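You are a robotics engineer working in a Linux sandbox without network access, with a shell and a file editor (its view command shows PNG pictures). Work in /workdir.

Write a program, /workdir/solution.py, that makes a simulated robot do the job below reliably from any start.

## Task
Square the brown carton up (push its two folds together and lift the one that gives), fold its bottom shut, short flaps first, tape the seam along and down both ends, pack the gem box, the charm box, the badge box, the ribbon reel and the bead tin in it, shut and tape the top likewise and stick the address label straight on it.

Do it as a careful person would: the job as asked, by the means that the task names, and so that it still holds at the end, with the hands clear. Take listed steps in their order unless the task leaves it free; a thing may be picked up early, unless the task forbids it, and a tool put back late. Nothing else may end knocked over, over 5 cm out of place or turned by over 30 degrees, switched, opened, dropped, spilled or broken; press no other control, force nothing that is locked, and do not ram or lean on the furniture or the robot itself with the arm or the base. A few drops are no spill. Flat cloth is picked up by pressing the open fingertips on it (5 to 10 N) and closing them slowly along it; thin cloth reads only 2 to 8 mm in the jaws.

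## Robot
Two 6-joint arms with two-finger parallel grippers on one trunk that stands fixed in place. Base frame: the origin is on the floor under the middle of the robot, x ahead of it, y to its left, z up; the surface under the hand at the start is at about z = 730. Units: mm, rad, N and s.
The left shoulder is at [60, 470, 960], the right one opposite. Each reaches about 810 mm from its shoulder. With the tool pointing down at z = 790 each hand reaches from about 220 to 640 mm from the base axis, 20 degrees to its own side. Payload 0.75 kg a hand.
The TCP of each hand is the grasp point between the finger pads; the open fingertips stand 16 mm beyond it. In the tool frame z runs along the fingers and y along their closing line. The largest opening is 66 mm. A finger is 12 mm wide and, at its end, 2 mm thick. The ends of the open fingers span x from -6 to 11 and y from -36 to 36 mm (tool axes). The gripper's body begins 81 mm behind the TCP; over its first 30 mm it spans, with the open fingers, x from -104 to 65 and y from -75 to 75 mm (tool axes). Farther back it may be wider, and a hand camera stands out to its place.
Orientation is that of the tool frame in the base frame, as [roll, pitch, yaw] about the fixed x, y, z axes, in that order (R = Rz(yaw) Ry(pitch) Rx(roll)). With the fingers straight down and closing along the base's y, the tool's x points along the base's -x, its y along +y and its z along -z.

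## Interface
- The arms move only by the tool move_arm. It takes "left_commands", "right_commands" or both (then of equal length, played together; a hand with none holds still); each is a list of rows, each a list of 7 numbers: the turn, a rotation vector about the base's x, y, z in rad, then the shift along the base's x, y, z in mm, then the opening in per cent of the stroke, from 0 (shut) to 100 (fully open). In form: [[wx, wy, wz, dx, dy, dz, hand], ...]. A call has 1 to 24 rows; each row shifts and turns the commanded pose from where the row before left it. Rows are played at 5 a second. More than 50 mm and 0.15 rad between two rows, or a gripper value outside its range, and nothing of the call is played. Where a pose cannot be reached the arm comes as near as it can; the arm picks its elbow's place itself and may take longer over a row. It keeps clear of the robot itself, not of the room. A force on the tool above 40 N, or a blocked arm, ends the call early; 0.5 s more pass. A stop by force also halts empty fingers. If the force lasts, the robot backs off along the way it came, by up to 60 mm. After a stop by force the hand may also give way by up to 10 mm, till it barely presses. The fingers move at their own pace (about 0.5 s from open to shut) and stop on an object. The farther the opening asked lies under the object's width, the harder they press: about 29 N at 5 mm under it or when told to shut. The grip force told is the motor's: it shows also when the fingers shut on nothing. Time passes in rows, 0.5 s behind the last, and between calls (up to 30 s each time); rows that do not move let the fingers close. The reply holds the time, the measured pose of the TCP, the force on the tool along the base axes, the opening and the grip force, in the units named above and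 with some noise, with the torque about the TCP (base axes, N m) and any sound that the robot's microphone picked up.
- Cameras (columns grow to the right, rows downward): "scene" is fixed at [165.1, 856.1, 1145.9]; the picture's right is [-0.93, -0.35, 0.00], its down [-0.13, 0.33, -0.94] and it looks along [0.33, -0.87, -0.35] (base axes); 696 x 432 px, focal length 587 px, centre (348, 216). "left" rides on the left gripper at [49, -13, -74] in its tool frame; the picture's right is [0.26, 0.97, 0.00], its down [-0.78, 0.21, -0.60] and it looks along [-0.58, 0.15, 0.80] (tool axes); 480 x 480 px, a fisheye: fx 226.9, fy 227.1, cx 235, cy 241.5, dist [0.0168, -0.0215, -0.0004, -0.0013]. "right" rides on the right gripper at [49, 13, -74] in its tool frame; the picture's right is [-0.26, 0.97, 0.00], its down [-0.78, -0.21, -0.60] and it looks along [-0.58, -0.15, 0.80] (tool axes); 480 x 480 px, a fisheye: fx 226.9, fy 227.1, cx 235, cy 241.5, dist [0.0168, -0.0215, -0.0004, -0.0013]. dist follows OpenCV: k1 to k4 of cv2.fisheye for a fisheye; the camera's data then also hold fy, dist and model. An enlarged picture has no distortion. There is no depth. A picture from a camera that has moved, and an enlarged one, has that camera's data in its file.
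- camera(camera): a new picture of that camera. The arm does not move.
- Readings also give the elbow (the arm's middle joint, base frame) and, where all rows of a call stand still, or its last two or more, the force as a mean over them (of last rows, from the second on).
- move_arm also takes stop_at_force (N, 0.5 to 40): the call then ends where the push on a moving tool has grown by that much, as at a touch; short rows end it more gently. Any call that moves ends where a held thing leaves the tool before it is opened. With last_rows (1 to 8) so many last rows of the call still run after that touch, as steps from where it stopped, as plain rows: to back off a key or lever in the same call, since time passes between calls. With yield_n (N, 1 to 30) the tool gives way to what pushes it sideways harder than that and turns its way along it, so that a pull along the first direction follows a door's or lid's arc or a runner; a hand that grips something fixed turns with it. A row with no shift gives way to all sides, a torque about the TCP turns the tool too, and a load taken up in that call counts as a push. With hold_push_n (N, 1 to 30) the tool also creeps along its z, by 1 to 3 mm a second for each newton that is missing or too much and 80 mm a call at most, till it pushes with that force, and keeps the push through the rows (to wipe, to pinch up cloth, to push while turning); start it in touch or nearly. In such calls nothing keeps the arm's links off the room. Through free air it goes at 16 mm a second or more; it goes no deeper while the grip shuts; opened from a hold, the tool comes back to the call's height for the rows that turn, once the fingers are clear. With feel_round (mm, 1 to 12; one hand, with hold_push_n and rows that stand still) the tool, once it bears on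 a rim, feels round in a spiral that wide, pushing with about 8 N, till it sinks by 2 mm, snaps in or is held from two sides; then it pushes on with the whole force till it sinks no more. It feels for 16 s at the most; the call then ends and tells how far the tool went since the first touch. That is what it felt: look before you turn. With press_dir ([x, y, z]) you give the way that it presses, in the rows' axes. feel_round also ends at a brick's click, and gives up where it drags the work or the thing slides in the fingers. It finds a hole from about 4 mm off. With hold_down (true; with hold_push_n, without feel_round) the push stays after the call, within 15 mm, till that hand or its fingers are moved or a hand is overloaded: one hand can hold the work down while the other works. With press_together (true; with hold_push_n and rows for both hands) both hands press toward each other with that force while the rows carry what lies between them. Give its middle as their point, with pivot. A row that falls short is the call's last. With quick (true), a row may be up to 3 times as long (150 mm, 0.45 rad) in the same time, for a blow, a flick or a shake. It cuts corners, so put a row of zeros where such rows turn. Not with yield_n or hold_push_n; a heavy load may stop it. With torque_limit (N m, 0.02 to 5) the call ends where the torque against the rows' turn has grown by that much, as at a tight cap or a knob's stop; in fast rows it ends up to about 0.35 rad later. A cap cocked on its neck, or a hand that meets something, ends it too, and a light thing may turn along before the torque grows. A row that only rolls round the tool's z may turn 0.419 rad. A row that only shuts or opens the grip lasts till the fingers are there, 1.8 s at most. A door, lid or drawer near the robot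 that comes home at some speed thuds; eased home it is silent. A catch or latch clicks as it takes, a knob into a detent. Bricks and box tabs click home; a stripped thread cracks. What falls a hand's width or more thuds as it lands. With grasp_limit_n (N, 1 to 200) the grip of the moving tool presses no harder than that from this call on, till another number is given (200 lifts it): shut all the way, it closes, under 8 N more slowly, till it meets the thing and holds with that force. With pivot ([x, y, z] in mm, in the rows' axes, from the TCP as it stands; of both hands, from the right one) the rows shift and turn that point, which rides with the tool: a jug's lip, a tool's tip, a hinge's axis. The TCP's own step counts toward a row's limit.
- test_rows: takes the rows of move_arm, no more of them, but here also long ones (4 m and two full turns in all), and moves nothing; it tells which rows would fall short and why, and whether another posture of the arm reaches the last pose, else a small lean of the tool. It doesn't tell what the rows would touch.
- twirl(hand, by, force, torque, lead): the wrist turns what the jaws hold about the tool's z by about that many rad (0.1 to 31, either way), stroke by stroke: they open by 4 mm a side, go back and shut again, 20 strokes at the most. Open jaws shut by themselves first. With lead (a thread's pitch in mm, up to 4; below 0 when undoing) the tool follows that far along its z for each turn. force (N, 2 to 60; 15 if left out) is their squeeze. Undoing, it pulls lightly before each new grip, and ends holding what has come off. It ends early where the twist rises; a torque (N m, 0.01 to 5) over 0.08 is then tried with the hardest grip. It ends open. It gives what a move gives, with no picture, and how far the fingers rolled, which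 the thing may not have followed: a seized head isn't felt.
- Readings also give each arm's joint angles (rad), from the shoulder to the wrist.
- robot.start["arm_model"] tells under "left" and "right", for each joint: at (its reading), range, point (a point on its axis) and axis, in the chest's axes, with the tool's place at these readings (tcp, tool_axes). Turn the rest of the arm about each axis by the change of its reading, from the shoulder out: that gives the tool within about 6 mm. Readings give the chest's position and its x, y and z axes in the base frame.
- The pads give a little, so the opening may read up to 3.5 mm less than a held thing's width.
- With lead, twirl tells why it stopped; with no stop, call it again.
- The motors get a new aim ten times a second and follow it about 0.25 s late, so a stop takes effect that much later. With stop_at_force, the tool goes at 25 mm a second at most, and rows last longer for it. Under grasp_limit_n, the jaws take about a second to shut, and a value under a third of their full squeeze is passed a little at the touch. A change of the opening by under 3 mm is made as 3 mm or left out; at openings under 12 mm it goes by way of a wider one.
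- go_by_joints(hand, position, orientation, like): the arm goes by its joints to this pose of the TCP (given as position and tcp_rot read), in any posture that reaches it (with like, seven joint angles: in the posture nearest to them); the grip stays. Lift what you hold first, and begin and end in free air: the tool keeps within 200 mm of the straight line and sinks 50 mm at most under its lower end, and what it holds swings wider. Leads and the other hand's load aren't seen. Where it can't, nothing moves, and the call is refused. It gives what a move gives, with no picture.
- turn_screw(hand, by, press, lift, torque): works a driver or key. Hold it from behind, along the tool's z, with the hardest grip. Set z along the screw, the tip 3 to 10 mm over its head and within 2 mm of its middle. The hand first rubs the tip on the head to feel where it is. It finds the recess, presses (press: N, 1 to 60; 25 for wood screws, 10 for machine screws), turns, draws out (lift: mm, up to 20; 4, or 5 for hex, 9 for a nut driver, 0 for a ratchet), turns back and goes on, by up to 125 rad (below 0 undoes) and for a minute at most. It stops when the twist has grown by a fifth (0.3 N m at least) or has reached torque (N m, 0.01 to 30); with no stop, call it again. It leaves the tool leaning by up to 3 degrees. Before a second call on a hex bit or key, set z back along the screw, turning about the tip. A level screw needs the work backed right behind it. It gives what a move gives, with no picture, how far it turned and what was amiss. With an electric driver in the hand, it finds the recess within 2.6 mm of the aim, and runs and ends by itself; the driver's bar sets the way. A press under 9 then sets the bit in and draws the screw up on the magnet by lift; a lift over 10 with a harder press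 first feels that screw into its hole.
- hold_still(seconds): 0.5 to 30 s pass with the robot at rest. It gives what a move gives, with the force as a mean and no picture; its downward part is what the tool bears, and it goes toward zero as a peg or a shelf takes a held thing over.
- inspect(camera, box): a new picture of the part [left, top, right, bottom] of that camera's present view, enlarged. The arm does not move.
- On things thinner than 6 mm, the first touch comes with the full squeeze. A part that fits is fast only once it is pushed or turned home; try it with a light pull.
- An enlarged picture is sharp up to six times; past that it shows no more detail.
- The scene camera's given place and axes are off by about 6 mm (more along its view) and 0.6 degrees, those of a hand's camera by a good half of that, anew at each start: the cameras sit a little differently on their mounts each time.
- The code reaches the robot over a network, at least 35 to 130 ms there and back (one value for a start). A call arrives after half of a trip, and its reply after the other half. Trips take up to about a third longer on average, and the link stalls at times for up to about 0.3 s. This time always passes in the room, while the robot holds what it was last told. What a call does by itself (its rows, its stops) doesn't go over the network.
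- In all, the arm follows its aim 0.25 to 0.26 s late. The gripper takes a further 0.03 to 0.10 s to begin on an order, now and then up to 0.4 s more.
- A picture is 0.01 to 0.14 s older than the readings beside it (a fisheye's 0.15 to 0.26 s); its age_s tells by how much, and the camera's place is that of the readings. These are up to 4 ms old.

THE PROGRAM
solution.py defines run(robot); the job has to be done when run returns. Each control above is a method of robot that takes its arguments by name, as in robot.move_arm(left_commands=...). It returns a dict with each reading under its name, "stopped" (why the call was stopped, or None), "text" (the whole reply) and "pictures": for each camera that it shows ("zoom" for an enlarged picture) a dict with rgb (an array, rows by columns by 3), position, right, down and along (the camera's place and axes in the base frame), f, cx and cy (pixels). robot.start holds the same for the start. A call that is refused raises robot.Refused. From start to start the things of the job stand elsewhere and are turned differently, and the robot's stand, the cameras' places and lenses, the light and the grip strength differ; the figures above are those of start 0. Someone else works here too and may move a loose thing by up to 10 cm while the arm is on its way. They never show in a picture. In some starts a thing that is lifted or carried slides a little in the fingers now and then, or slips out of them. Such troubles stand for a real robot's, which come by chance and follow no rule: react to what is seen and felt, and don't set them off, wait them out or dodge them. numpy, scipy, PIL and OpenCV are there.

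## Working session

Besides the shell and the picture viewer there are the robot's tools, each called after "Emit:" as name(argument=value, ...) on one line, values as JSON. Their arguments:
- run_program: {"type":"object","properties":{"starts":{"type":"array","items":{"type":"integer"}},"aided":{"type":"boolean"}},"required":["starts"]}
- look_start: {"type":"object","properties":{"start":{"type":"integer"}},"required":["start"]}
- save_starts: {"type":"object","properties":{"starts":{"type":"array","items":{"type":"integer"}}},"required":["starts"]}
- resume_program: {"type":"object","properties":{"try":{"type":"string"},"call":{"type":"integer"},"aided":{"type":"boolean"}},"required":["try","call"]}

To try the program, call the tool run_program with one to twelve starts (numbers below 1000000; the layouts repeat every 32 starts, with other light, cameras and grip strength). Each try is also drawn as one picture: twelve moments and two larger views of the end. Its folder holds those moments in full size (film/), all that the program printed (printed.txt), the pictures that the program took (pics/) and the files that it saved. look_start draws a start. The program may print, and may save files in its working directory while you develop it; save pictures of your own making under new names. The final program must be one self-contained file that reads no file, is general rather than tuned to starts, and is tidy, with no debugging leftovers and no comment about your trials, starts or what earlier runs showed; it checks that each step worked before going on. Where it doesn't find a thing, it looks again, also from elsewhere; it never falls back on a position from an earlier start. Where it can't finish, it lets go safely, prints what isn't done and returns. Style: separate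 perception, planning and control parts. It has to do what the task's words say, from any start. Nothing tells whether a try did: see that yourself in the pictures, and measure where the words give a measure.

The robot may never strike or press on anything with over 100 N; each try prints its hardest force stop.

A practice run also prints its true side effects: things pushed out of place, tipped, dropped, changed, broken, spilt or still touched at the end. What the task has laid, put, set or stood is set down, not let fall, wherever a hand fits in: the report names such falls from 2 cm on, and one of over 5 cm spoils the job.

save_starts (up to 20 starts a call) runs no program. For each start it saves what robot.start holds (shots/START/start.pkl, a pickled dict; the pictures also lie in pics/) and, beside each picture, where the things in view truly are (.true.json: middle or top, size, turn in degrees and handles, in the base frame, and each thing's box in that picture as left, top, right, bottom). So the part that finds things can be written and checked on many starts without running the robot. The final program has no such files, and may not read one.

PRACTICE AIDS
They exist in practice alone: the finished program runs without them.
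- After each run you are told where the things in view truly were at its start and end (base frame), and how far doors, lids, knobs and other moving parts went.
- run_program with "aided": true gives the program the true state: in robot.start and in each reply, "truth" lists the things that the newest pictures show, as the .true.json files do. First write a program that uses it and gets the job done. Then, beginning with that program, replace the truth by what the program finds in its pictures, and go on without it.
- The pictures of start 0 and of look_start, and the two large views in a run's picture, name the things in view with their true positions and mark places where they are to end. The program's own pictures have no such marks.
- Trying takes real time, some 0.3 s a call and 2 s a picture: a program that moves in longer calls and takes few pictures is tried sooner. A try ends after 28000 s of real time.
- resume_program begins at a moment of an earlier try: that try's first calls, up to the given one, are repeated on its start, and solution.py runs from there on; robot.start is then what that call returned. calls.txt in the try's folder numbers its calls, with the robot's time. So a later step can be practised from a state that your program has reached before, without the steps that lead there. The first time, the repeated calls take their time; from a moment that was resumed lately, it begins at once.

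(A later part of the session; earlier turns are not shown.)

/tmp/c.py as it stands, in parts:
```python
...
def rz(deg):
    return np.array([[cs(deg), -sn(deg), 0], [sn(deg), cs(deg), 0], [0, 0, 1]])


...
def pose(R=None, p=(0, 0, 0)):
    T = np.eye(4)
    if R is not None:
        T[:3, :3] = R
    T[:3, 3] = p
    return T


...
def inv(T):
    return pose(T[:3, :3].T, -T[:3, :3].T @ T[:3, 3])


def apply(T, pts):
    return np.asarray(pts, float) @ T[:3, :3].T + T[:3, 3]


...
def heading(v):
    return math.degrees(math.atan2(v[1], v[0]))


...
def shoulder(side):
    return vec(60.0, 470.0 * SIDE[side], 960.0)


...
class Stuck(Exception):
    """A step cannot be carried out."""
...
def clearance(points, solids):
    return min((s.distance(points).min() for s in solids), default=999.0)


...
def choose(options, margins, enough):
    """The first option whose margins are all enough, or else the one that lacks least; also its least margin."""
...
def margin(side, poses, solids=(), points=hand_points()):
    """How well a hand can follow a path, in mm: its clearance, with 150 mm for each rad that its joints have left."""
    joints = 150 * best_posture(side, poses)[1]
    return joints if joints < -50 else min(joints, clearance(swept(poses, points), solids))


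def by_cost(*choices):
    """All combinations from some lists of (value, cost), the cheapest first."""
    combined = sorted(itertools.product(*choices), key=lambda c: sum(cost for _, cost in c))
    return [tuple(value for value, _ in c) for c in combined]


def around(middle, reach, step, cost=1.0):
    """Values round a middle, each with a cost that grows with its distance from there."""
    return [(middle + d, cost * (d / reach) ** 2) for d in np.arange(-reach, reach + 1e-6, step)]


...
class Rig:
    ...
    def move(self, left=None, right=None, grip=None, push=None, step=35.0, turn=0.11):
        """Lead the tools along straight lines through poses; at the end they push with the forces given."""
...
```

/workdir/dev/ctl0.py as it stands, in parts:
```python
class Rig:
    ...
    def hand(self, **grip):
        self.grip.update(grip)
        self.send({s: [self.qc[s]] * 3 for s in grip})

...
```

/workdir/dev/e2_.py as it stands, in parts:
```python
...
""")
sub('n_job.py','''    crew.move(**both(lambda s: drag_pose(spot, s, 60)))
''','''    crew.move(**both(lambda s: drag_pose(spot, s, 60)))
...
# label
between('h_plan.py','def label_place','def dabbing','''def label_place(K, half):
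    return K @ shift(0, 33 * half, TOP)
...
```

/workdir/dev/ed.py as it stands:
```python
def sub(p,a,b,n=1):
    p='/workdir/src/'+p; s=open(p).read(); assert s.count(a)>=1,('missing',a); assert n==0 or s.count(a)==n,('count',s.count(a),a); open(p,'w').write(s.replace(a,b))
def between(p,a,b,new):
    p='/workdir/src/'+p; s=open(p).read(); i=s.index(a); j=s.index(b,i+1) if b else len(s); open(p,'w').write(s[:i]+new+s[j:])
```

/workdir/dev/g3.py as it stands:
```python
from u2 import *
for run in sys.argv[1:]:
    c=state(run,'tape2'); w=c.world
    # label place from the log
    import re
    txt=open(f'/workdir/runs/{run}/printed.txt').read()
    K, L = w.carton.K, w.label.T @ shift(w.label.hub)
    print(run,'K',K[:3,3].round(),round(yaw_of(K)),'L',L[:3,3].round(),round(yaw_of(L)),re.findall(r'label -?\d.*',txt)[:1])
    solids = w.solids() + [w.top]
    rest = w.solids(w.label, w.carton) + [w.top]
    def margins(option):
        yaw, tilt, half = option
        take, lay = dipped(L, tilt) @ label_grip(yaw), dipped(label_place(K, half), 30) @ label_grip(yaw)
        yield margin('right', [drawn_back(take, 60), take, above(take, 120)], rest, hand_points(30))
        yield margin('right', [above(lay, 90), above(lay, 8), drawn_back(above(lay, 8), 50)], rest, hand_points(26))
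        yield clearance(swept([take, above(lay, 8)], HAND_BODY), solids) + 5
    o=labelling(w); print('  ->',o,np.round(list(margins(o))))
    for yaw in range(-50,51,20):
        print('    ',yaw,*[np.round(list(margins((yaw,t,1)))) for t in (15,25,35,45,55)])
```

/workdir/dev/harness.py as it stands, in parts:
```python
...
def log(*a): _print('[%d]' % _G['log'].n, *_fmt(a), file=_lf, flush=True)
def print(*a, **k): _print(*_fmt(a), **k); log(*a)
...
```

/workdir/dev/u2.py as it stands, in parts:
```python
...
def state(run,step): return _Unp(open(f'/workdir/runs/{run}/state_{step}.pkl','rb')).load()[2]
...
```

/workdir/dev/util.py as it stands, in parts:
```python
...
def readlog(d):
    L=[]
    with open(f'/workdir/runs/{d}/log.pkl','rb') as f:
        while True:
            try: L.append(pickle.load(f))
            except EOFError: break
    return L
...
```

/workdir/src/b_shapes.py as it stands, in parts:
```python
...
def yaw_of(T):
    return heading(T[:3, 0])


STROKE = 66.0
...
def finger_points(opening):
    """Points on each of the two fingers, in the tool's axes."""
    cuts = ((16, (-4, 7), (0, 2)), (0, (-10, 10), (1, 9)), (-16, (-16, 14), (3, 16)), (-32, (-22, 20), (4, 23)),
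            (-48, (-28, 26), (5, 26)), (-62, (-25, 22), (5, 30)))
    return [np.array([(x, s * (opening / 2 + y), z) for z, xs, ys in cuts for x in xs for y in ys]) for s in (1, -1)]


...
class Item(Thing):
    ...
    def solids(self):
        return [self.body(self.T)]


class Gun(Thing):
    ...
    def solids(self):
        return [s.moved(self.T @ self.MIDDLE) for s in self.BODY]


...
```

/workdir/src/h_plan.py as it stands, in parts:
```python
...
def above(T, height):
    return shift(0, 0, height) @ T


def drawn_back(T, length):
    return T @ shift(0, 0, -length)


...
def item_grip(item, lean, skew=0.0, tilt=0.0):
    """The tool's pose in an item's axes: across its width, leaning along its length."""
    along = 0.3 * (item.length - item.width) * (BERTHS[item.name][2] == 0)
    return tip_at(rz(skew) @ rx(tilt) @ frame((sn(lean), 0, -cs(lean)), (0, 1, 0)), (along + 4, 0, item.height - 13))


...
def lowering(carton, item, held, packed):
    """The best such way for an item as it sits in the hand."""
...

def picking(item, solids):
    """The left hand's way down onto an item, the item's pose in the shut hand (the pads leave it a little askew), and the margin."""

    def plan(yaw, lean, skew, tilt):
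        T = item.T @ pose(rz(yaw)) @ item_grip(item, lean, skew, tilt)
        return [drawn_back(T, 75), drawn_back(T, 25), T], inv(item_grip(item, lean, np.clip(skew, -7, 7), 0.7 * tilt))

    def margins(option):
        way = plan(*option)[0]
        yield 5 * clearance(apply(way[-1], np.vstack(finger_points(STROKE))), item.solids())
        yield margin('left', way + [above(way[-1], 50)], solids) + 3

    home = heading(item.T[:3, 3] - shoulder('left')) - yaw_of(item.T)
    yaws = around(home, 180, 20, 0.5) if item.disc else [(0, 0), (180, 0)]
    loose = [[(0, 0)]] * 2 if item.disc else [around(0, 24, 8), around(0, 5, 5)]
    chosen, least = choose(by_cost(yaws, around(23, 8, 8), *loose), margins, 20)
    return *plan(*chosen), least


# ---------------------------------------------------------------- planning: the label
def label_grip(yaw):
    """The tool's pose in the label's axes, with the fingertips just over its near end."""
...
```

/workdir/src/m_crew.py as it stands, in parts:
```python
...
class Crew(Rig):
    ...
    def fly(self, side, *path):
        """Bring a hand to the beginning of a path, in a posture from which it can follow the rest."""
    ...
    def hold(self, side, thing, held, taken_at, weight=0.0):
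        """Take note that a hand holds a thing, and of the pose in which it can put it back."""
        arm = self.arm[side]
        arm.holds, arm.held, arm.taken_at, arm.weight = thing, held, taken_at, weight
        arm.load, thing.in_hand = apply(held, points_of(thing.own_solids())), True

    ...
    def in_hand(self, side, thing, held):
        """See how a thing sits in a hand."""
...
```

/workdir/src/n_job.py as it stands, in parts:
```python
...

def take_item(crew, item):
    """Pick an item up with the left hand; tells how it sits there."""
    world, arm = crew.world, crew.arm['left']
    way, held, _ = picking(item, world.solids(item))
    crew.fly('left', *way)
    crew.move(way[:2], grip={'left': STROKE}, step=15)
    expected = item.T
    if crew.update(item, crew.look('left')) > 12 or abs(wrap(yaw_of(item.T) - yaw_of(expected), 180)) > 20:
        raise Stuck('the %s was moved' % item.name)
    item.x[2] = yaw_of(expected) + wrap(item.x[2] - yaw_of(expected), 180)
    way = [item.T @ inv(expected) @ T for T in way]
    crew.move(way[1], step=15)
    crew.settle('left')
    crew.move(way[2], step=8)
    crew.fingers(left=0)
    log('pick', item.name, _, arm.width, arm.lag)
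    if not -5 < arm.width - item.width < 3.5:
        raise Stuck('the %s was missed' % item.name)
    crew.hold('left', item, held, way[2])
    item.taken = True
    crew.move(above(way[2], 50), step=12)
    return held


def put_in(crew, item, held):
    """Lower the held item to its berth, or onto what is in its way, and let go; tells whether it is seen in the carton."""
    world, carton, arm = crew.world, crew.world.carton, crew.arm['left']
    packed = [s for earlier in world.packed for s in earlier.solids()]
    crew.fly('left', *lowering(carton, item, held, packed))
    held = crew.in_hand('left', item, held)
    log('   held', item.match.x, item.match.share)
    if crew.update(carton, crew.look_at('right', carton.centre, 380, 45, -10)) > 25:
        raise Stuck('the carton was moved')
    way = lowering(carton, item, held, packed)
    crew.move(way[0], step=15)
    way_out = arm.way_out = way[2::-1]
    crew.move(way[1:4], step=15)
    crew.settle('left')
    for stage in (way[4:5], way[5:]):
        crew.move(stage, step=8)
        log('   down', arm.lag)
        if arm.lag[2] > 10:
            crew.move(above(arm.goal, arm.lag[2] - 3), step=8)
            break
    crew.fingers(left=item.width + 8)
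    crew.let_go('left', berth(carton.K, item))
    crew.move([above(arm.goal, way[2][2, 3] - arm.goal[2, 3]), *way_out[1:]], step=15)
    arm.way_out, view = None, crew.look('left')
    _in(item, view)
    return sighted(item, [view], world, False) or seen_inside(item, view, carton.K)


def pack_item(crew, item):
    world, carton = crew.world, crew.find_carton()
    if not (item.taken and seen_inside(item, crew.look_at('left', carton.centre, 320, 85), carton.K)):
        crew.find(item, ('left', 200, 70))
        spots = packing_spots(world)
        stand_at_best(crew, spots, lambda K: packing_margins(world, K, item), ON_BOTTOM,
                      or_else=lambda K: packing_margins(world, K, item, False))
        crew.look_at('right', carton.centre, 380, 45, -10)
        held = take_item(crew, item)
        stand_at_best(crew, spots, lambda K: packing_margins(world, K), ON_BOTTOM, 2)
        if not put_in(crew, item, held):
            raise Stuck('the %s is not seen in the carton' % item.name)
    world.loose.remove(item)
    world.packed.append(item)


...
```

```bash
cd /workdir/dev; cat > e3_.py <<'E'
from ed import *
between('h_plan.py','def picking','# ---------------------------------------------------------------- planning: the label','''def picking(item, solids):
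    """The left hand's way down onto an item; the lean, skew and tilt of that grip; and the margin."""

    def way(yaw, *style):
        T = item.T @ pose(rz(yaw)) @ item_grip(item, *style)
        return [drawn_back(T, 75), drawn_back(T, 25), T]

    def margins(option):
        path = way(*option)
        yield 20 - 0.55 * abs(option[2])
        yield 5 * clearance(apply(path[-1], np.vstack(finger_points(STROKE))), item.solids())
        yield margin('left', path + [above(path[-1], 50)], solids) + 3

    home = heading(item.T[:3, 3] - shoulder('left')) - yaw_of(item.T)
    yaws = around(home, 180, 20, 0.5) if item.disc else [(0, 0), (180, 0)]
    loose = [[(0, 0)]] * 2 if item.disc else [around(0, 24, 8), around(0, 5, 5)]
    chosen, least = choose(by_cost(yaws, around(23, 8, 8), *loose), margins, 20)
    return way(*chosen), chosen[1:], least


''')
sub('n_job.py',"    way, held, _ = picking(item, world.solids(item))\n","    way, (lean, skew, tilt), _ = picking(item, world.solids(item))\n")
between('n_job.py',"    log('pick', item.name","def put_in","""    log('pick', item.name, _, lean, skew, tilt, arm.width, arm.lag)
    if not -5 < arm.width - item.width < 3.5 + abs(skew) / 4:
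        raise Stuck('the %s was missed' % item.name)
    crew.hold('left', item, inv(item_grip(item, lean)), way[2])
    item.taken = True
    crew.move(above(way[2], 50), step=12)
    askew = 3 * max(arm.width - item.width + 2.5, 0)
    arm.held = inv(item_grip(item, lean, np.clip(skew, -askew, askew), 0.7 * tilt))
    log('   lifted', arm.width)


""")
sub('n_job.py','''    """Pick an item up with the left hand; tells how it sits there."""''','''    """Pick an item up with the left hand. The width of the grip shows how far askew it stays between the pads."""''')
sub('n_job.py',"def put_in(crew, item, held):","def put_in(crew, item):")
sub('n_job.py',"""    crew.fly('left', *lowering(carton, item, held, packed))
    held = crew.in_hand('left', item, held)
""","""    crew.fly('left', *lowering(carton, item, arm.held, packed))
    held = crew.in_hand('left', item, arm.held)
""")
sub('n_job.py',"        held = take_item(crew, item)\n","        take_item(crew, item)\n")
sub('n_job.py',"put_in(crew, item, held):\n            raise","put_in(crew, item):\n            raise")
E
python3 e3_.py; sed -n '/    def hold(/,/    def in_hand/p' ../src/m_crew.py; grep -n "\.held\b" ../src/*.py | cut -c1-170; cat > g9.py <<'E'
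from u2 import *
for run in sys.argv[1:]:
    w=state(run,'turn').world
    print(run,[(it.name[:4],*np.round(picking(it,w.solids(it))[1]).astype(int).tolist(),round(picking(it,w.solids(it))[2])) for it in w.items if not it.disc],flush=True)
E
python3 g9.py 097_start88 097_start112 097_start81 097_start82 097_start83 097_start87 097_start89 097_start91 097_start93 097_start94 097_start103; python3 g3.py 097_start81 097_start87 097_start94 097_start93 | grep -- '->\|K'; grep -h "pick" ../runs/097*/log.txt | grep box | awk '{printf "%s %s %s | ", $3,$5,$6}'
```

```text
    def hold(self, side, thing, held, taken_at, weight=0.0):
        """Take note that a hand holds a thing, and of the pose in which it can put it back."""
        arm = self.arm[side]
        arm.holds, arm.held, arm.taken_at, arm.weight = thing, held, taken_at, weight
        arm.load, thing.in_hand = apply(held, points_of(thing.own_solids())), True

    def let_go(self, side, T=None):
        arm = self.arm[side]
        if T is not None:
            arm.holds.put(T)
        arm.holds.in_hand = False
        arm.holds, arm.load, arm.weight = None, np.zeros((0, 3)), 0.0

    def in_hand(self, side, thing, held):
../src/m_crew.py:22:        carried = [s.moved(mate.at @ mate.held) for s in mate.holds.own_solids()] if mate.holds else []
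../src/m_crew.py:131:        arm.holds, arm.held, arm.taken_at, arm.weight = thing, held, taken_at, weight
../src/n_job.py:391:    arm.held = inv(item_grip(item, lean, np.clip(skew, -askew, askew), 0.7 * tilt))
../src/n_job.py:399:    crew.fly('left', *lowering(carton, item, arm.held, packed))
../src/n_job.py:400:    held = crew.in_hand('left', item, arm.held)
../src/n_job.py:479:    lay = lambda back, up, tilt=30: dipped(label_place(carton.K, label.half) @ shift(-back, 0, up), tilt) @ inv(arm.held)
../src/n_job.py:483:    held = label_in_hand(label, views, arm.at, arm.held)
../src/n_job.py:488:    arm.held = held
097_start88 [('gem ', 23, 0, 0, 20), ('badg', 23, 0, 0, 20), ('char', 23, 0, 0, 20)]
097_start112 [('gem ', 23, 0, 0, 20), ('badg', 31, -8, -5, 14), ('char', 23, 0, 0, 20)]
097_start81 [('gem ', 23, 0, 0, 20), ('badg', 31, 0, 5, 15), ('char', 23, 0, 0, 20)]
097_start82 [('gem ', 15, 0, -5, 20), ('badg', 31, 0, 5, 20), ('char', 15, -8, -5, 16)]
097_start83 [('gem ', 23, 0, 0, 20), ('badg', 23, 0, 0, 20), ('char', 23, 0, 0, 20)]
097_start87 [('gem ', 23, 0, 0, 20), ('badg', 23, 0, 0, 20), ('char', 23, 0, 0, 20)]
097_start89 [('gem ', 23, 0, 0, 20), ('badg', 23, 0, 0, 20), ('char', 15, 0, 0, 20)]
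097_start91 [('gem ', 23, 0, 0, 20), ('badg', 15, 0, 0, 20), ('char', 23, 0, 0, 20)]
097_start93 [('gem ', 23, 0, 0, 20), ('badg', 23, 0, 0, 20), ('char', 23, 0, 0, 20)]
097_start94 [('gem ', 23, 0, 0, 20), ('badg', 23, 0, 0, 20), ('char', 23, 0, 0, 20)]
097_start103 [('gem ', 23, 0, -5, 20), ('badg', 23, 0, 0, 20), ('char', 31, -8, -5, 0)]
097_start81 K [422. -73. 779.] 151 L [ 417. -504.  806.] 4 ['label -40.0 35.0 1']
  -> (np.float64(-40.0), 40, 1) [17. 27. 22.]
097_start87 K [426. -71. 775.] 151 L [ 402. -532.  804.] 3 ['label -50.0 35.0 1']
  -> (np.float64(-50.0), 45, 1) [17. 27. 25.]
097_start94 K [430. -70. 776.] 150 L [ 399. -465.  805.] 1 ['label -40.0 35.0 1']
  -> (np.float64(-40.0), 45, 1) [10.  8. 13.]
097_start93 K [422. -91. 778.] 148 L [ 398. -441.  805.] 1 ['label -40.0 35.0 1']
  -> (np.float64(-40.0), 45, 1) [ 9. 11. 16.]
gem 23.02 49.9 | badge 40.49 43.0 | charm 1.58 50.2 | gem 23.83 48.2 | badge 17.33 49.4 | badge 24.09 43.0 | charm 40.0 47.8 | gem 40.0 48.3 | badge 15.56 44.8 | charm 35.14 47.9 | gem 21.75 50.7 | gem 26.22 49.1 | badge 20.39 45.1 | charm 32.25 47.9 | gem 32.52 48.2 | badge 36.26 43.0 | charm 40.0 47.8 | gem 25.24 48.3 | badge 32.41 43.0 | charm 25.6 50.1 | charm 23.1 50.4 | gem 19.73 54.1 | gem 20.4 54.1 | gem 20.24 54.0 | gem 20.82 54.0 | gem 20.69 54.0 | gem 21.39 54.0 | gem 21.39 54.0 | gem 21.39 53.6 | gem 20.52 50.3 | badge 21.92 43.0 | charm 38.92 47.8 | gem 40.0 48.8 | badge 31.69 43.7 | charm 21.02 49.1 | gem 25.98 48.3 | badge 20.86 45.1 | charm 22.93 47.9 | gem 20.4 48.2 | badge 34.73 43.0 | charm 27.57 47.9 | gem 40.0 48.1 | badge 36.57 43.2 | charm 23.59 47.8 | 
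```

```bash
cd /workdir/dev; cat > e4_.py <<'E'
from ed import *
between('n_job.py',"    crew.hold('left', item, inv(item_grip(item, lean)), way[2])","def put_in","""    askew = 3 * max(arm.width - item.width + 2.5, 0)
    crew.hold('left', item, inv(item_grip(item, lean, np.clip(skew, -askew, askew), 0.7 * tilt)), way[2])
    item.taken = True
    crew.move(above(way[2], 50), step=12)


""")
E
python3 e4_.py; python3 clean.py; python3 lint.py ../solution.py; wc ../solution.py; cat clean.py | head -30
```

```text
undefined []
unused arg spread x
long lines [] 2457
  2456  14241 110610 ../solution.py
import glob, re, sys
src = ''.join(open(f).read() for f in sorted(glob.glob('/workdir/src/[a-y]_*.py')))
out = ''.join(l for l in src.splitlines(True) if not re.match(r'\s*(note|log|_tr|_tg|_in)\(', l))
compile(out, 'solution.py', 'exec')
open(sys.argv[1] if len(sys.argv) > 1 else '/workdir/solution.py', 'w').write(out)
```

Emit:
run_program(starts=[119,126])

```text
start 119: the program ran to its end; ended at 1142 s after 691 calls; force stops 0; side effects: none; picture: runs/098_start119/film.png
truly, at the start (base frame, mm): brown carton middle [410.0, -7.0, 732.0], turned -104.0 degrees; gem box middle [379.0, 188.0, 744.0], turned 27.0 degrees; brown carton inside top [372.0, 2.0, 808.0], turned -104.0 degrees; charm box middle [323.0, 292.0, 745.0], turned 110.0 degrees; badge box middle [432.0, 326.0, 742.0], turned 57.0 degrees; ribbon reel middle [575.0, 300.0, 744.0], turned 42.0 degrees; bead tin middle [538.0, 214.0, 743.0], turned 84.0 degrees; address label middle [396.0, -534.0, 805.0], turned -87.0 degrees; brown carton back bottom flap middle [292.0, -132.0, 741.0], turned to 0.0 degrees (shut 90.0, open 0.0); brown carton back wall middle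 [373.0, -153.0, 741.0], turned to 178.0 degrees (shut 90.0, open 0.0); brown carton right bottom flap middle [287.0, -167.0, 734.0], turned to -0.0 degrees (shut 90.0, open 0.0); brown carton right wall middle [364.0, -187.0, 734.0], turned to 2.0 degrees (shut 90.0, open 0.0); brown carton front bottom flap middle [329.0, 13.0, 732.0], turned to 0.0 degrees (shut 90.0, open 0.0); brown carton back top flap middle [454.0, -173.0, 741.0], turned to 0.0 degrees (shut 90.0, open 0.0); brown carton left bottom flap middle [342.0, 47.0, 738.0], turned to 0.0 degrees (shut 90.0, open 0.0); brown carton left wall middle [419.0, 27.0, 738.0], turned to 2.0 degrees (shut 90.0, open 0.0)
truly, at the end (base frame, mm): brown carton middle [466.0, -3.0, 777.0], turned -30.0 degrees; address label middle [413.0, -97.0, 825.0], turned 58.0 degrees; label feeder middle [422.0, -533.0, 767.0], turned -87.0 degrees; red tape gun middle [456.0, -361.0, 759.0], turned 1.0 degrees
truly, parts that move: brown carton back bottom flap turns from 90 (shut) to 0 (open) degrees: 0 at the start, -1.8 to 90.4 on the way, 90 at the end; brown carton back wall turns from 90 (shut) to 0 (open) degrees: 178 at the start, 45 to 178 on the way, 87.7 at the end; brown carton right bottom flap turns from 90 (shut) to 0 (open) degrees: -0 at the start, -0 to 157.2 on the way, 89.7 at the end; brown carton right wall turns from 90 (shut) to 0 (open) degrees: 2 at the start, 2 to 135 on the way, 92.3 at the end; brown carton front bottom flap turns from 90 (shut) to 0 (open) degrees: 0 at the start, -1.5 to 90.4 on the way, 90 at the end; brown carton back top flap turns from 90 (shut) to 0 (open) degrees: 0 at the start, -1.7 to 90.4 on the way, 90.3 at the end; brown carton left bottom flap turns from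 90 (shut) to 0 (open) degrees: 0 at the start, 0 to 154.1 on the way, 89.7 at the end; brown carton left wall turns from 90 (shut) to 0 (open) degrees: 2 at the start, 2 to 94.5 on the way, 92.3 at the end

start 126: the program ran to its end; ended at 1321 s after 818 calls; force stops 0; side effects: none; picture: runs/098_start126/film.png
truly, at the start (base frame, mm): brown carton middle [404.0, 58.0, 732.0], turned -70.0 degrees; gem box middle [375.0, 344.0, 744.0], turned 82.0 degrees; brown carton inside top [367.0, 44.0, 808.0], turned -70.0 degrees; charm box middle [391.0, 237.0, 745.0], turned 78.0 degrees; badge box middle [487.0, 395.0, 742.0], turned -45.0 degrees; ribbon reel middle [492.0, 257.0, 744.0], turned 134.0 degrees; bead tin middle [604.0, 422.0, 743.0], turned -43.0 degrees; address label middle [406.0, -463.0, 805.0], turned -89.0 degrees; brown carton back bottom flap middle [378.0, -112.0, 741.0], turned to 0.0 degrees (shut 90.0, open 0.0); brown carton front bottom flap middle [326.0, 29.0, 732.0], turned to 0.0 degrees (shut 90.0, open 0.0); brown carton left bottom flap middle [317.0, 63.0, 738.0], turned to 0.0 degrees (shut 90.0, open 0.0); brown carton back wall middle [456.0, -83.0, 741.0], turned to 178.0 degrees (shut 90.0, open 0.0); brown carton left wall middle [392.0, 91.0, 738.0], turned to 2.0 degrees (shut 90.0, open 0.0); brown carton left top flap middle [467.0, 119.0, 738.0], turned to 0.0 degrees (shut 90.0, open 0.0); brown carton back top flap middle [535.0, -53.0, 741.0], turned to 0.0 degrees (shut 90.0, open 0.0); brown carton front top flap middle [483.0, 87.0, 732.0], turned to 0.0 degrees (shut 90.0, open 0.0)
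truly, at the end (base frame, mm): brown carton middle [476.0, -2.0, 777.0], turned -28.0 degrees; address label middle [425.0, -100.0, 825.0], turned 62.0 degrees; label feeder middle [433.0, -463.0, 767.0], turned -88.0 degrees; red tape gun middle [468.0, -284.0, 759.0], turned 1.0 degrees
truly, parts that move: brown carton back bottom flap turns from 90 (shut) to 0 (open) degrees: 0 at the start, -2.6 to 90.3 on the way, 90 at the end; brown carton front bottom flap turns from 90 (shut) to 0 (open) degrees: 0 at the start, -1.5 to 90.4 on the way, 90 at the end; brown carton left bottom flap turns from 90 (shut) to 0 (open) degrees: 0 at the start, 0 to 156.7 on the way, 89.7 at the end; brown carton back wall turns from 90 (shut) to 0 (open) degrees: 178 at the start, 46.1 to 178 on the way, 87.8 at the end; brown carton left wall turns from 90 (shut) to 0 (open) degrees: 2 at the start, 2 to 133.9 on the way, 92.2 at the end; brown carton left top flap turns from 90 (shut) to 0 (open) degrees: 0 at the start, 0 to 155.4 on the way, 90 at the end; brown carton back top flap turns from 90 (shut) to 0 (open) degrees: 0 at the start, -1.7 to 90.5 on the way, 90.3 at the end; brown carton front top flap turns from 90 (shut) to 0 (open) degrees: 0 at the start, 0 to 90.4 on the way, 90.2 at the end
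the grip was lost; backing off
```

View /workdir/runs/098_start126/film.png

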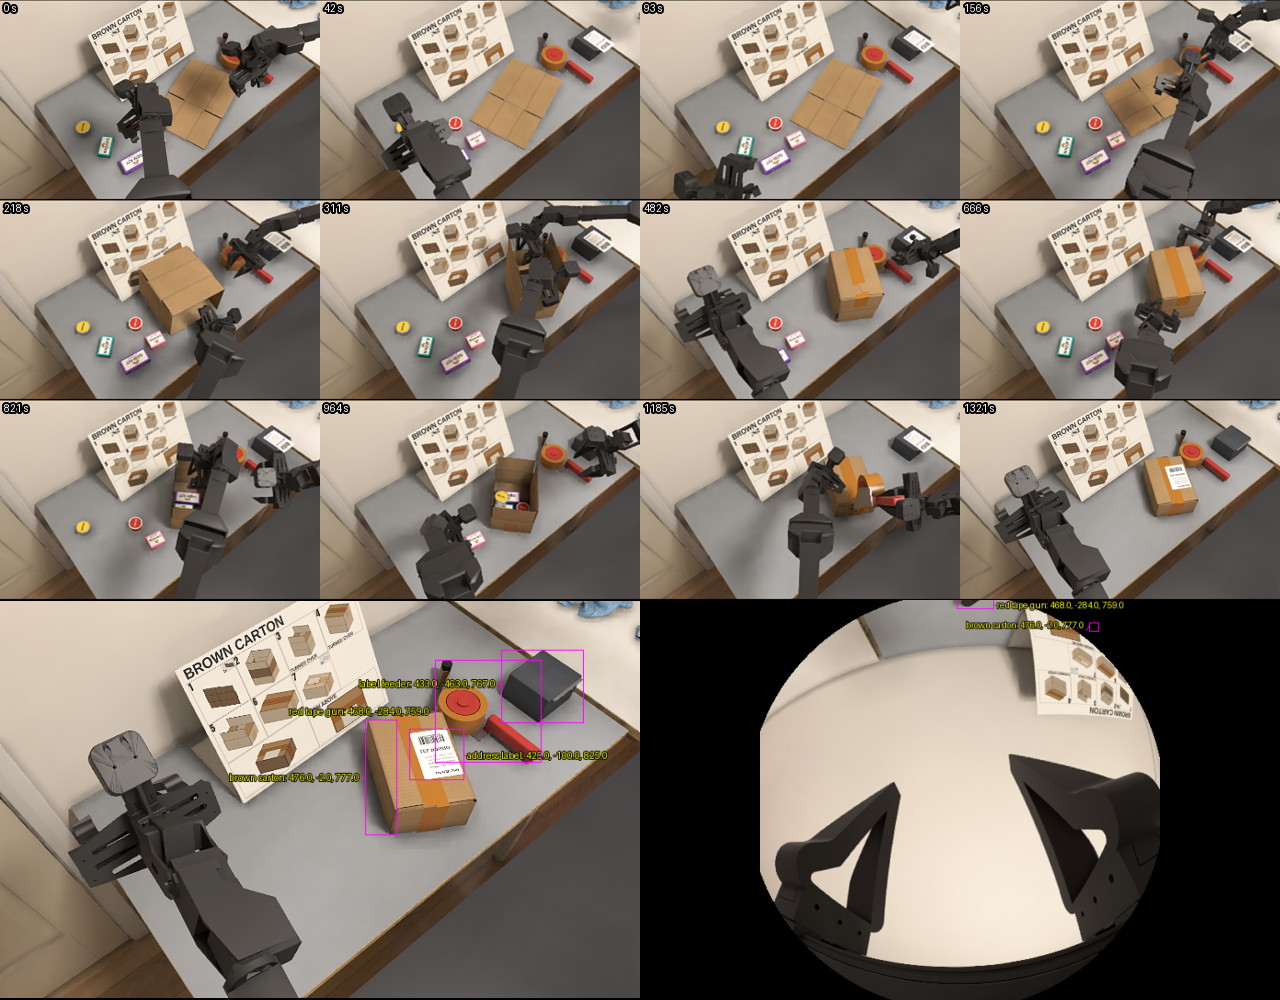

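```bash
cd /workdir/runs; ls 098_start126 098_start126/film; ls 098_start126/pics | tail -12; cp ../solution.py ../dev/clean_098.py
```

```text
098_start126:
calls.txt
film
film.png
pics
printed.txt
solution.py

098_start126/film:
00_0s.png
01_42s.png
02_93s.png
03_156s.png
04_218s.png
05_311s.png
06_482s.png
07_666s.png
08_821s.png
09_964s.png
10_1185s.png
11_1321s.png
804_right.json
804_right.png
807_right.json
807_right.png
829_left.json
829_left.png
832_left.json
832_left.png
871_left.json
871_left.png
874_right.json
874_right.png
```

```bash
cd /workdir; grep -n "grip was lost" src/*.py | cut -c1-160; sed -n '/^def carry_carton/,/^def stand_for_shutting/p;/^def turn_over/,/^def take_item/p' src/n_job.py; ls runs/098_start126/pics | grep png | sed 's/.png//' | tr '\n' ' '
```

```text
src/k_ctl.py:113:                raise Slipped('the grip was lost') if 'left the tool' in text else Stuck('a move ended early')
def carry_carton(crew, K, rise):
    """Take the carton by a flap and stand it with its middle at K; with things in it, it is only slid."""
    carton = crew.world.carton
    side, path = carrying(crew.world, K, 2 if crew.world.packed else 15, [s for s in SIDE if not crew.arm[s].holds])
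    crew.rest(other(side))
    crew.fly(side, *path)
    crew.move(**{side: path[0]}, grip={side: 40})
    crew.move(**{side: path[1]}, step=15)
    crew.settle(side, within=2)
    crew.fingers(**{side: 0})
    if not 1 < crew.arm[side].width < 8:
        raise Stuck('the flap was missed')
    carton.expect(carton.standing(K, rise, carton.bends if carton.rise else OPEN))
    crew.move(**{side: path[2:-2]}, step=15, turn=0.08)
    crew.move(**{side: above(path[-2], -2)}, step=6)
    crew.fingers(**{side: 40})
    crew.move(**{side: path[-1]}, step=15)


def lead_carton(crew, way, end, rise):
    """Take the carton between both hands and lead it along a way, after which its middle is at `end`."""
    carton, hands, middles = crew.world.carton, way.hands, way.middles
    squeeze = lambda K: both(lambda s: along(K @ CLAMP, -8 * SIDE[s], 0, 0))
    for side in SIDE:
        crew.fly(side, drawn_back(hands[side][0], 55), *hands[side])
    carton.expect(carton.standing(end, rise, carton.bends if rise == carton.rise else OPEN))
    crew.fingers(left=STROKE, right=STROKE)
    crew.move(**both(lambda s: drawn_back(hands[s][0], 15)), step=15)
    crew.settle(*SIDE, within=2)
    crew.move(**both(lambda s: hands[s][0]), step=5)
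    crew.move(**both(lambda s: [hands[s][0]] * 3), push=squeeze(middles[0]))
    crew.move(**both(lambda s: above(hands[s][0], way.lift)), push=squeeze(middles[0]), step=5)
    for k in range(1, len(middles), 3):
        crew.move(**both(lambda s: [above(T, way.lift) for T in hands[s][k:k + 3]]), push=squeeze(middles[k + 2]), step=15, turn=0.08)
    crew.move(**both(lambda s: above(hands[s][-1], -2)), push=squeeze(middles[-1]), step=5)
    crew.move(**both(lambda s: [above(hands[s][-1], -2)] * 3))
    crew.move(**both(lambda s: above(drawn_back(hands[s][-1], 20), -10)), step=5)
    crew.move(**both(lambda s: drawn_back(hands[s][-1], 55)), step=15)


def stand_at_best(crew, spots, margins, rise, enough=8, or_else=None):
    """Bring the carton to a spot that suits the next step, unless it stands at one. `or_else` asks for less."""
    carton = crew.find_carton()
    if carton.rise and min(margins(carton.K)) >= enough:
        return
    best, wanted = choose(spots, margins, 20)
    if wanted < enough and or_else:
        return stand_at_best(crew, spots, or_else, rise)
    note('spot', np.round([*best[:2, 3], yaw_of(best), *margins(best)]).astype(int))
    for _ in range(3):
        if carton.rise and min(margins(carton.K)) >= min(wanted - 8, enough):
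            return
        if carton.bends[2:].max() < 25:
            carry_carton(crew, best, rise)
        else:
            note('slide')
            lead_carton(crew, sliding(crew.world, best), best, rise)
        crew.find_carton()
    if not carton.rise:
        raise Stuck('the carton does not stay up')


def stand_for_shutting(crew, rise, open_ends=True):
def turn_over(crew):
    world, carton = crew.world, crew.find_carton()
    if carton.rise == ON_BOTTOM:
        return
    way, least = turning_over(world)
    if least < -3:
        stand_for_shutting(crew, ON_FLAPS, False)
        way, least = turning_over(world)
    note('turn', way.middles[-1][:2, 3], least)
    lead_carton(crew, way, way.middles[-1] @ pose(rx(180)), ON_BOTTOM)
    if crew.find_carton().rise != ON_BOTTOM:
        raise Stuck('the carton has not turned over')


def take_item(crew, item):
000_left 000_right 000_scene 008_right 011_right 015_right 018_right 022_right 025_right 029_right 032_right 036_right 040_right 043_right 047_right 050_right 055_left 059_left 062_left 066_left 069_left 073_left 076_left 080_left 084_left 088_left 091_left 095_left 098_left 104_left 107_right 118_left 122_right 162_left 165_right 188_left 192_right 209_left 214_right 242_right 246_right 249_right 253_right 263_right 306_left 311_right 314_left 317_right 320_left 323_right 330_right 333_right 336_right 340_right 350_right 392_left 397_right 400_left 403_right 431_left 437_right 440_left 443_right 447_left 455_left 458_right 470_left 473_left 485_left 489_right 493_right 497_left 508_left 511_right 521_left 524_left 527_right 531_left 539_left 542_right 553_left 557_left 560_right 564_left 581_left 585_right 588_left 592_left 595_left 598_right 602_left 612_left 615_right 626_left 629_left 632_right 637_left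 645_left 648_right 659_left 662_left 665_right 678_left 681_right 700_left 703_right 731_right 734_right 737_right 741_right 751_right 792_left 795_right 798_left 801_right 804_right 807_right 829_left 832_left 871_left 874_right 
```

```bash
cd /workdir/dev; cat > g10.py <<'E'
from u2 import *
L=readlog('097_start88'); import collections,re
n=sum('rip' in r.get('text','') for _,_,_,r in L); print(n,len(L))
print(collections.Counter(re.findall(r'\w*rip\w*',' '.join(r.get('text','') for _,_,_,r in L))))
E
python3 g10.py; sed -n 85,135p ../src/k_ctl.py; cat mk2.sh
```

```text
38 1124
Counter({'rip': 51})
        self.aim, self.push = q, force
        return q + self.bias + self.way * FRICTION_PLAY + self.give(q, force)


class Rig:
    """Moves the arms in true poses and takes pictures."""

    def __init__(self, robot):
        self.robot, self.reply = robot, robot.start
        self.arm = {s: Arm(s, self) for s in SIDE}

    def _play(self, orders):
        """Command lists of joint angles."""
        poses = {s: [self.arm[s].commanded] for s in orders}
        for row in zip(*orders.values()):
            ends = {s: chain(s, q)[0] for s, q in zip(orders, row)}
            n = max(1, *(math.ceil(max(d / 49, a / 0.145)) for d, a in (gap(poses[s][-1], ends[s]) for s in orders)))
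            for s in orders:
                poses[s] += [blend(poses[s][-1], ends[s], (i + 1) / n) for i in range(n)]
        for first in range(0, len(next(iter(poses.values()))) - 1, 24):
            part = {s: p[first:first + 25] for s, p in poses.items()}
            rows = {s + '_commands': [floats(rotvec(B[:3, :3] @ A[:3, :3].T), B[:3, 3] - A[:3, 3], self.arm[s].grip)
                                      for A, B in zip(p, p[1:])] for s, p in part.items()}
            self.reply = self.robot.move_arm(**rows)
            text = self.reply['text']
            short = [max(float(d), 50 * float(a)) for d, a in re.findall(r'short by ([\d.]+) mm and ([\d.]+) rad', text)]
            if self.reply['stopped'] or ('out of reach' in text and max(short, default=99) > 7):
                self._broke_off(part)
                raise Slipped('the grip was lost') if 'left the tool' in text else Stuck('a move ended early')
            for s in orders:
                self.arm[s].commanded = part[s][-1]
                self.arm[s].in_step &= not short
        for s in orders:
            self.arm[s].sent = orders[s][-1]

    def _broke_off(self, part):
        for s, arm in self.arm.items():
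            arm.in_step = False
            if 'measured one' in self.reply['text']:
                arm.assume(arm.read)
            elif s in part:
                passed = between(part[s][:1] + part[s], 2.0, 0.01)
                arm.assume(min(passed, key=lambda T: np.dot(gap(T, arm.read), (1, 30))))

    def move(self, left=None, right=None, grip=None, push=None, step=35.0, turn=0.11):
        """Lead the tools along straight lines through poses; at the end they push with the forces given."""
        paths = {s: p if isinstance(p, list) else [p] for s, p in zip(SIDE, (left, right)) if p is not None}
        dense = {s: [self.arm[s].goal] for s in paths}
        for ends in zip(*paths.values()):
            starts = [p[-1] for p in dense.values()]
            n = max(1, *(math.ceil(max(d / step, a / turn)) for d, a in map(gap, starts, ends)))
#!/bin/bash
# mk2.sh STOPSTEP [extra files]
cd /workdir/dev; stop=$1; shift; (cat /workdir/src/[a-y]_*.py harness.py "$@"; echo "_STOP = '$stop'") > /workdir/solution.py; python3 -m py_compile /workdir/solution.py
```

```bash
cd /workdir/dev; ./mk2.sh label
```

```text
(no output)
```

Emit:
run_program(starts=[98,100,101,104,106,116,117,118,122,124,125,127], aided=true)

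```text
start 98: the program ran to its end; ended at 1445 s after 874 calls; force stops 0; side effects: none; picture: runs/099_start98/film.png
truly, at the start (base frame, mm): brown carton middle [437.0, 45.0, 732.0], turned -86.0 degrees; gem box middle [398.0, 228.0, 744.0], turned -85.0 degrees; brown carton inside top [398.0, 42.0, 808.0], turned -86.0 degrees; charm box middle [423.0, 451.0, 745.0], turned 91.0 degrees; badge box middle [495.0, 272.0, 742.0], turned -82.0 degrees; ribbon reel middle [557.0, 412.0, 744.0], turned -83.0 degrees; bead tin middle [686.0, 324.0, 743.0], turned -31.0 degrees; address label middle [604.0, -438.0, 805.0], turned -82.0 degrees; brown carton back bottom flap middle [365.0, -111.0, 741.0], turned to 0.0 degrees (shut 90.0, open 0.0); brown carton front bottom flap middle [354.0, 39.0, 732.0], turned to 0.0 degrees (shut 90.0, open 0.0); brown carton left bottom flap middle [355.0, 74.0, 738.0], turned to 0.0 degrees (shut 90.0, open 0.0); brown carton back wall middle [448.0, -105.0, 741.0], turned to 178.0 degrees (shut 90.0, open 0.0); brown carton left wall middle [435.0, 80.0, 738.0], turned to 2.0 degrees (shut 90.0, open 0.0); brown carton back top flap middle [532.0, -99.0, 741.0], turned to 0.0 degrees (shut 90.0, open 0.0); brown carton front top flap middle [521.0, 51.0, 732.0], turned to 0.0 degrees (shut 90.0, open 0.0); brown carton left top flap middle [515.0, 85.0, 738.0], turned to 0.0 degrees (shut 90.0, open 0.0)
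truly, at the end (base frame, mm): brown carton middle [467.0, -5.0, 777.0], turned -30.0 degrees; address label middle [413.0, -102.0, 825.0], turned 60.0 degrees; brown carton left top flap middle [362.0, -35.0, 819.0], turned to 90.7 degrees (shut 90.0, open 0.0); brown carton back top flap middle [405.0, -102.0, 823.0], turned to 90.3 degrees (shut 90.0, open 0.0); brown carton back wall middle [386.0, -135.0, 777.0], turned to 87.8 degrees (shut 90.0, open 0.0); brown carton left wall middle [330.0, -14.0, 777.0], turned to 92.2 degrees (shut 90.0, open 0.0); brown carton front top flap middle [448.0, -38.0, 823.0], turned to 90.3 degrees (shut 90.0, open 0.0); red tape gun middle [518.0, -295.0, 759.0], turned -1.0 degrees; label feeder middle [629.0, -434.0, 767.0], turned -82.0 degrees
truly, parts that move: brown carton back bottom flap turns from 90 (shut) to 0 (open) degrees: 0 at the start, -1.9 to 90.4 on the way, 90 at the end; brown carton front bottom flap turns from 90 (shut) to 0 (open) degrees: 0 at the start, -1.5 to 90.4 on the way, 90 at the end; brown carton left bottom flap turns from 90 (shut) to 0 (open) degrees: 0 at the start, -1.5 to 154.5 on the way, 89.7 at the end; brown carton back wall turns from 90 (shut) to 0 (open) degrees: 178 at the start, 45 to 178 on the way, 87.8 at the end; brown carton left wall turns from 90 (shut) to 0 (open) degrees: 2 at the start, 2 to 135 on the way, 92.2 at the end; brown carton back top flap turns from 90 (shut) to 0 (open) degrees: 0 at the start, -2.3 to 90.5 on the way, 90.3 at the end; brown carton front top flap turns from 90 (shut) to 0 (open) degrees: 0 at the start, 0 to 90.4 on the way, 90.3 at the end; brown carton left top flap turns from 90 (shut) to 0 (open) degrees: 0 at the start, 0 to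 158.4 on the way, 90.7 at the end
== survey 85 (cpu 15) [440  45   4   2]
   table 731.3 E 293 gun [ 502.7 -281. ] label [ 607.7 -438.2    8.5] shares [9.7 9.5 9.1 9.5 9.9 9.5 8.9 9.3]
== square 139 (cpu 4) [493  56   0  91]
spot [425 -75 148  54  30  29  41  32  35  54  58  59  48  36]
== stand 163 (cpu 3) [433 -72 150  84]
   short [3.  6.2 0.8] [-9.8  3.8 -0.6]
   [171] STOP stopped in row 2 (right hand): the held thing left the tool <shut_carton:2288 fold_short_flaps:2125>
   gun 0.97 [ 13.9  -0.9 -17.3]
   tape + + + + + + + + + + + 0 -0 8 9
   tape + + + + + + + + + + + 0 0 11 11
   gun 0.88 [ 3.9 -0.7 -3.2]
   tape + + + + + + + + + + + 0 1 8 7
   tape + + + + + + + + + + + 0 1 9 9
   gun 0.95 [ 15.3  -1.  -15.1]
   tape + + + + + + + + + + + + + 4 3
   tape + + + + + + + + + + + + + 9 9
== tape 436 (cpu 6) [ 430 -109  153   93]
turn [450.5 -64.1] 16.99
== turn 467 (cpu 1) [452 -62  70  88]
spot [390  45 142  42  25  25  53  14]
== pack 659 (cpu 14) [387  40 145  86]
spot [425 -60 148  54  52  23  38  33  47  33  28  65]
   short [ 4.2  4.3 -0.1] [-7.1  2.6  2. ]
   [692] STOP stopped in row 1 (right hand): the held thing left the tool <shut_carton:2288 fold_short_flaps:2125>
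   gun 0.96 [ 14.7  -0.9 -16.8]
   tape + + + + + + + + + + + + + + +
== tape2 801 (cpu 3) [429 -71 150  87]
label -30.0 25.0 1
   label [ 1.1 -1.1 -0.6 15.7] 0.87
   label on top [-4.3 34.6  0. ]
== label 874 (cpu 1) [429 -70 150  88]

start 100: the program ran to its end; ended at 1342 s after 877 calls; force stops 17, the hardest at 40 N; side effects: none; picture: runs/099_start100/film.png
truly, at the start (base frame, mm): brown carton middle [427.0, 111.0, 732.0], turned -94.0 degrees; gem box middle [463.0, 371.0, 744.0], turned 110.0 degrees; brown carton inside top [387.0, 113.0, 808.0], turned -94.0 degrees; charm box middle [310.0, 347.0, 745.0], turned -115.0 degrees; badge box middle [704.0, 374.0, 742.0], turned 48.0 degrees; ribbon reel middle [297.0, 439.0, 744.0], turned 98.0 degrees; bead tin middle [558.0, 297.0, 743.0], turned 119.0 degrees; address label middle [407.0, -413.0, 805.0], turned -87.0 degrees; brown carton back bottom flap middle [333.0, -34.0, 741.0], turned to 0.0 degrees (shut 90.0, open 0.0); brown carton back wall middle [417.0, -39.0, 741.0], turned to 178.0 degrees (shut 90.0, open 0.0); brown carton front bottom flap middle [343.0, 116.0, 732.0], turned to 0.0 degrees (shut 90.0, open 0.0); brown carton left bottom flap middle [349.0, 151.0, 738.0], turned to 0.0 degrees (shut 90.0, open 0.0); brown carton left wall middle [429.0, 146.0, 738.0], turned to 2.0 degrees (shut 90.0, open 0.0); brown carton back top flap middle [501.0, -44.0, 741.0], turned to 0.0 degrees (shut 90.0, open 0.0); brown carton front top flap middle [510.0, 105.0, 732.0], turned to 0.0 degrees (shut 90.0, open 0.0); brown carton left top flap middle [509.0, 140.0, 738.0], turned to 0.0 degrees (shut 90.0, open 0.0)
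truly, at the end (base frame, mm): brown carton middle [367.0, -33.0, 778.0], turned 134.0 degrees; gem box middle [454.0, 22.0, 750.0], turned 43.0 degrees; charm box middle [310.0, 347.0, 745.0], turned -115.0 degrees; badge box middle [706.0, 374.0, 742.0], turned 48.0 degrees; ribbon reel middle [297.0, 439.0, 744.0], turned 98.0 degrees; bead tin middle [558.0, 298.0, 743.0], turned 119.0 degrees; label feeder middle [433.0, -412.0, 767.0], turned -87.0 degrees; red tape gun middle [456.0, -238.0, 759.0], turned 0.0 degrees
truly, parts that move: brown carton back bottom flap turns from 90 (shut) to 0 (open) degrees: 0 at the start, -1.6 to 90.5 on the way, 89.8 at the end; brown carton back wall turns from 90 (shut) to 0 (open) degrees: 178 at the start, 45.3 to 178 on the way, 88.1 at the end; brown carton front bottom flap turns from 90 (shut) to 0 (open) degrees: 0 at the start, -2.2 to 90.5 on the way, 90.2 at the end; brown carton left bottom flap turns from 90 (shut) to 0 (open) degrees: 0 at the start, 0 to 153.9 on the way, 89.9 at the end; brown carton left wall turns from 90 (shut) to 0 (open) degrees: 2 at the start, 2 to 98.2 on the way, 91.9 at the end; brown carton back top flap turns from 90 (shut) to 0 (open) degrees: 0 at the start, 0 to 4.7 on the way, 0.3 at the end; brown carton front top flap turns from 90 (shut) to 0 (open) degrees: 0 at the start, -3 to 0.7 on the way, -0.6 at the end; brown carton left top flap turns from 90 (shut) to 0 (open) degrees: 0 at the start, 0 to 0 on the way, 0 at the end
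 [683] STOP stopped in row 4 (left hand): the force on the tool passed its limit at 40 N (the readings are from after the stop) <pack:2383 pack_item:2372 take_item:2325>
a move ended early; backing off
     at [683] pack_item:2372 take_item:2325 move:1660
   [713] STOP stopped in row 4 (left hand): the force on the tool passed its limit at 40 N (the readings are from after the stop) <pack:2383 pack_item:2372 take_item:2325>
a move ended early; backing off
     at [713] pack_item:2372 take_item:2325 move:1660
   [742] STOP stopped in row 4 (left hand): the force on the tool passed its limit at 40 N (the readings are from after the stop) <pack:2383 pack_item:2372 take_item:2325>
a move ended early; backing off
     at [742] pack_item:2372 take_item:2325 move:1660
a move ended early; backing off
     at [750] pack:2383 persist:1959 pack_item:2372 take_item:2325 move:1660
   [775] STOP stopped in row 4 (left hand): the force on the tool passed its limit at 40 N (the readings are from after the stop) <pack:2383 pack_item:2372 take_item:2325>
a move ended early; backing off
     at [775] pack_item:2372 take_item:2325 move:1660
   [805] STOP stopped in row 4 (left hand): the force on the tool passed its limit at 40 N (the readings are from after the stop) <pack:2383 pack_item:2372 take_item:2325>
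a move ended early; backing off
     at [805] pack_item:2372 take_item:2325 move:1660
   [835] STOP stopped in row 4 (left hand): the force on the tool passed its limit at 40 N (the readings are from after the stop) <pack:2383 pack_item:2372 take_item:2325>
a move ended early; backing off
     at [835] pack_item:2372 take_item:2325 move:1660
   [836] STOP stopped in row 1 (left hand): the force on the tool passed its limit at 40 N (the readings are from after the stop) <pack:2383>
   [839] STOP left hand out of reach, approached as far as the arm can: row 6 (row 6: the arm is stretched; short by 8.0 mm and 0.0 rad) <pack:2383>
   [840] STOP left hand out of reach, approached as far as the arm can: row 1 (row 1: the arm is stretched; short by 11.0 mm and 0.017 rad) <pack:2383>
   [866] STOP stopped in row 3 (left hand): the force on the tool passed its limit at 40 N (the readings are from after the stop) <pack:2383 pack_item:2372 take_item:2325>
a move ended early; backing off
     at [866] pack_item:2372 take_item:2325 move:1660
a move ended early; backing off
     at [874] pack:2383 persist:1959 pack_item:2372 take_item:2325 move:1660
FAILED Stuck('a move ended early')

start 101: the program ran to its end; ended at 1136 s after 716 calls; force stops 0; side effects: none; picture: runs/099_start101/film.png
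truly, at the start (base frame, mm): brown carton middle [460.0, 130.0, 732.0], turned -90.0 degrees; gem box middle [390.0, 335.0, 744.0], turned -2.0 degrees; brown carton inside top [420.0, 130.0, 808.0], turned -90.0 degrees; charm box middle [377.0, 521.0, 745.0], turned -125.0 degrees; badge box middle [522.0, 406.0, 742.0], turned -9.0 degrees; ribbon reel middle [552.0, 277.0, 744.0], turned 14.0 degrees; bead tin middle [694.0, 366.0, 743.0], turned 143.0 degrees; address label middle [515.0, -390.0, 805.0], turned -90.0 degrees; brown carton back bottom flap middle [376.0, -20.0, 741.0], turned to 0.0 degrees (shut 90.0, open 0.0); brown carton back wall middle [460.0, -20.0, 741.0], turned to 178.0 degrees (shut 90.0, open 0.0); brown carton front bottom flap middle [376.0, 130.0, 732.0], turned to 0.0 degrees (shut 90.0, open 0.0); brown carton left bottom flap middle [380.0, 165.0, 738.0], turned to 0.0 degrees (shut 90.0, open 0.0); brown carton back top flap middle [544.0, -20.0, 741.0], turned to 0.0 degrees (shut 90.0, open 0.0); brown carton left wall middle [460.0, 165.0, 738.0], turned to 2.0 degrees (shut 90.0, open 0.0); brown carton front top flap middle [544.0, 130.0, 732.0], turned to 0.0 degrees (shut 90.0, open 0.0); brown carton left top flap middle [540.0, 165.0, 738.0], turned to 0.0 degrees (shut 90.0, open 0.0)
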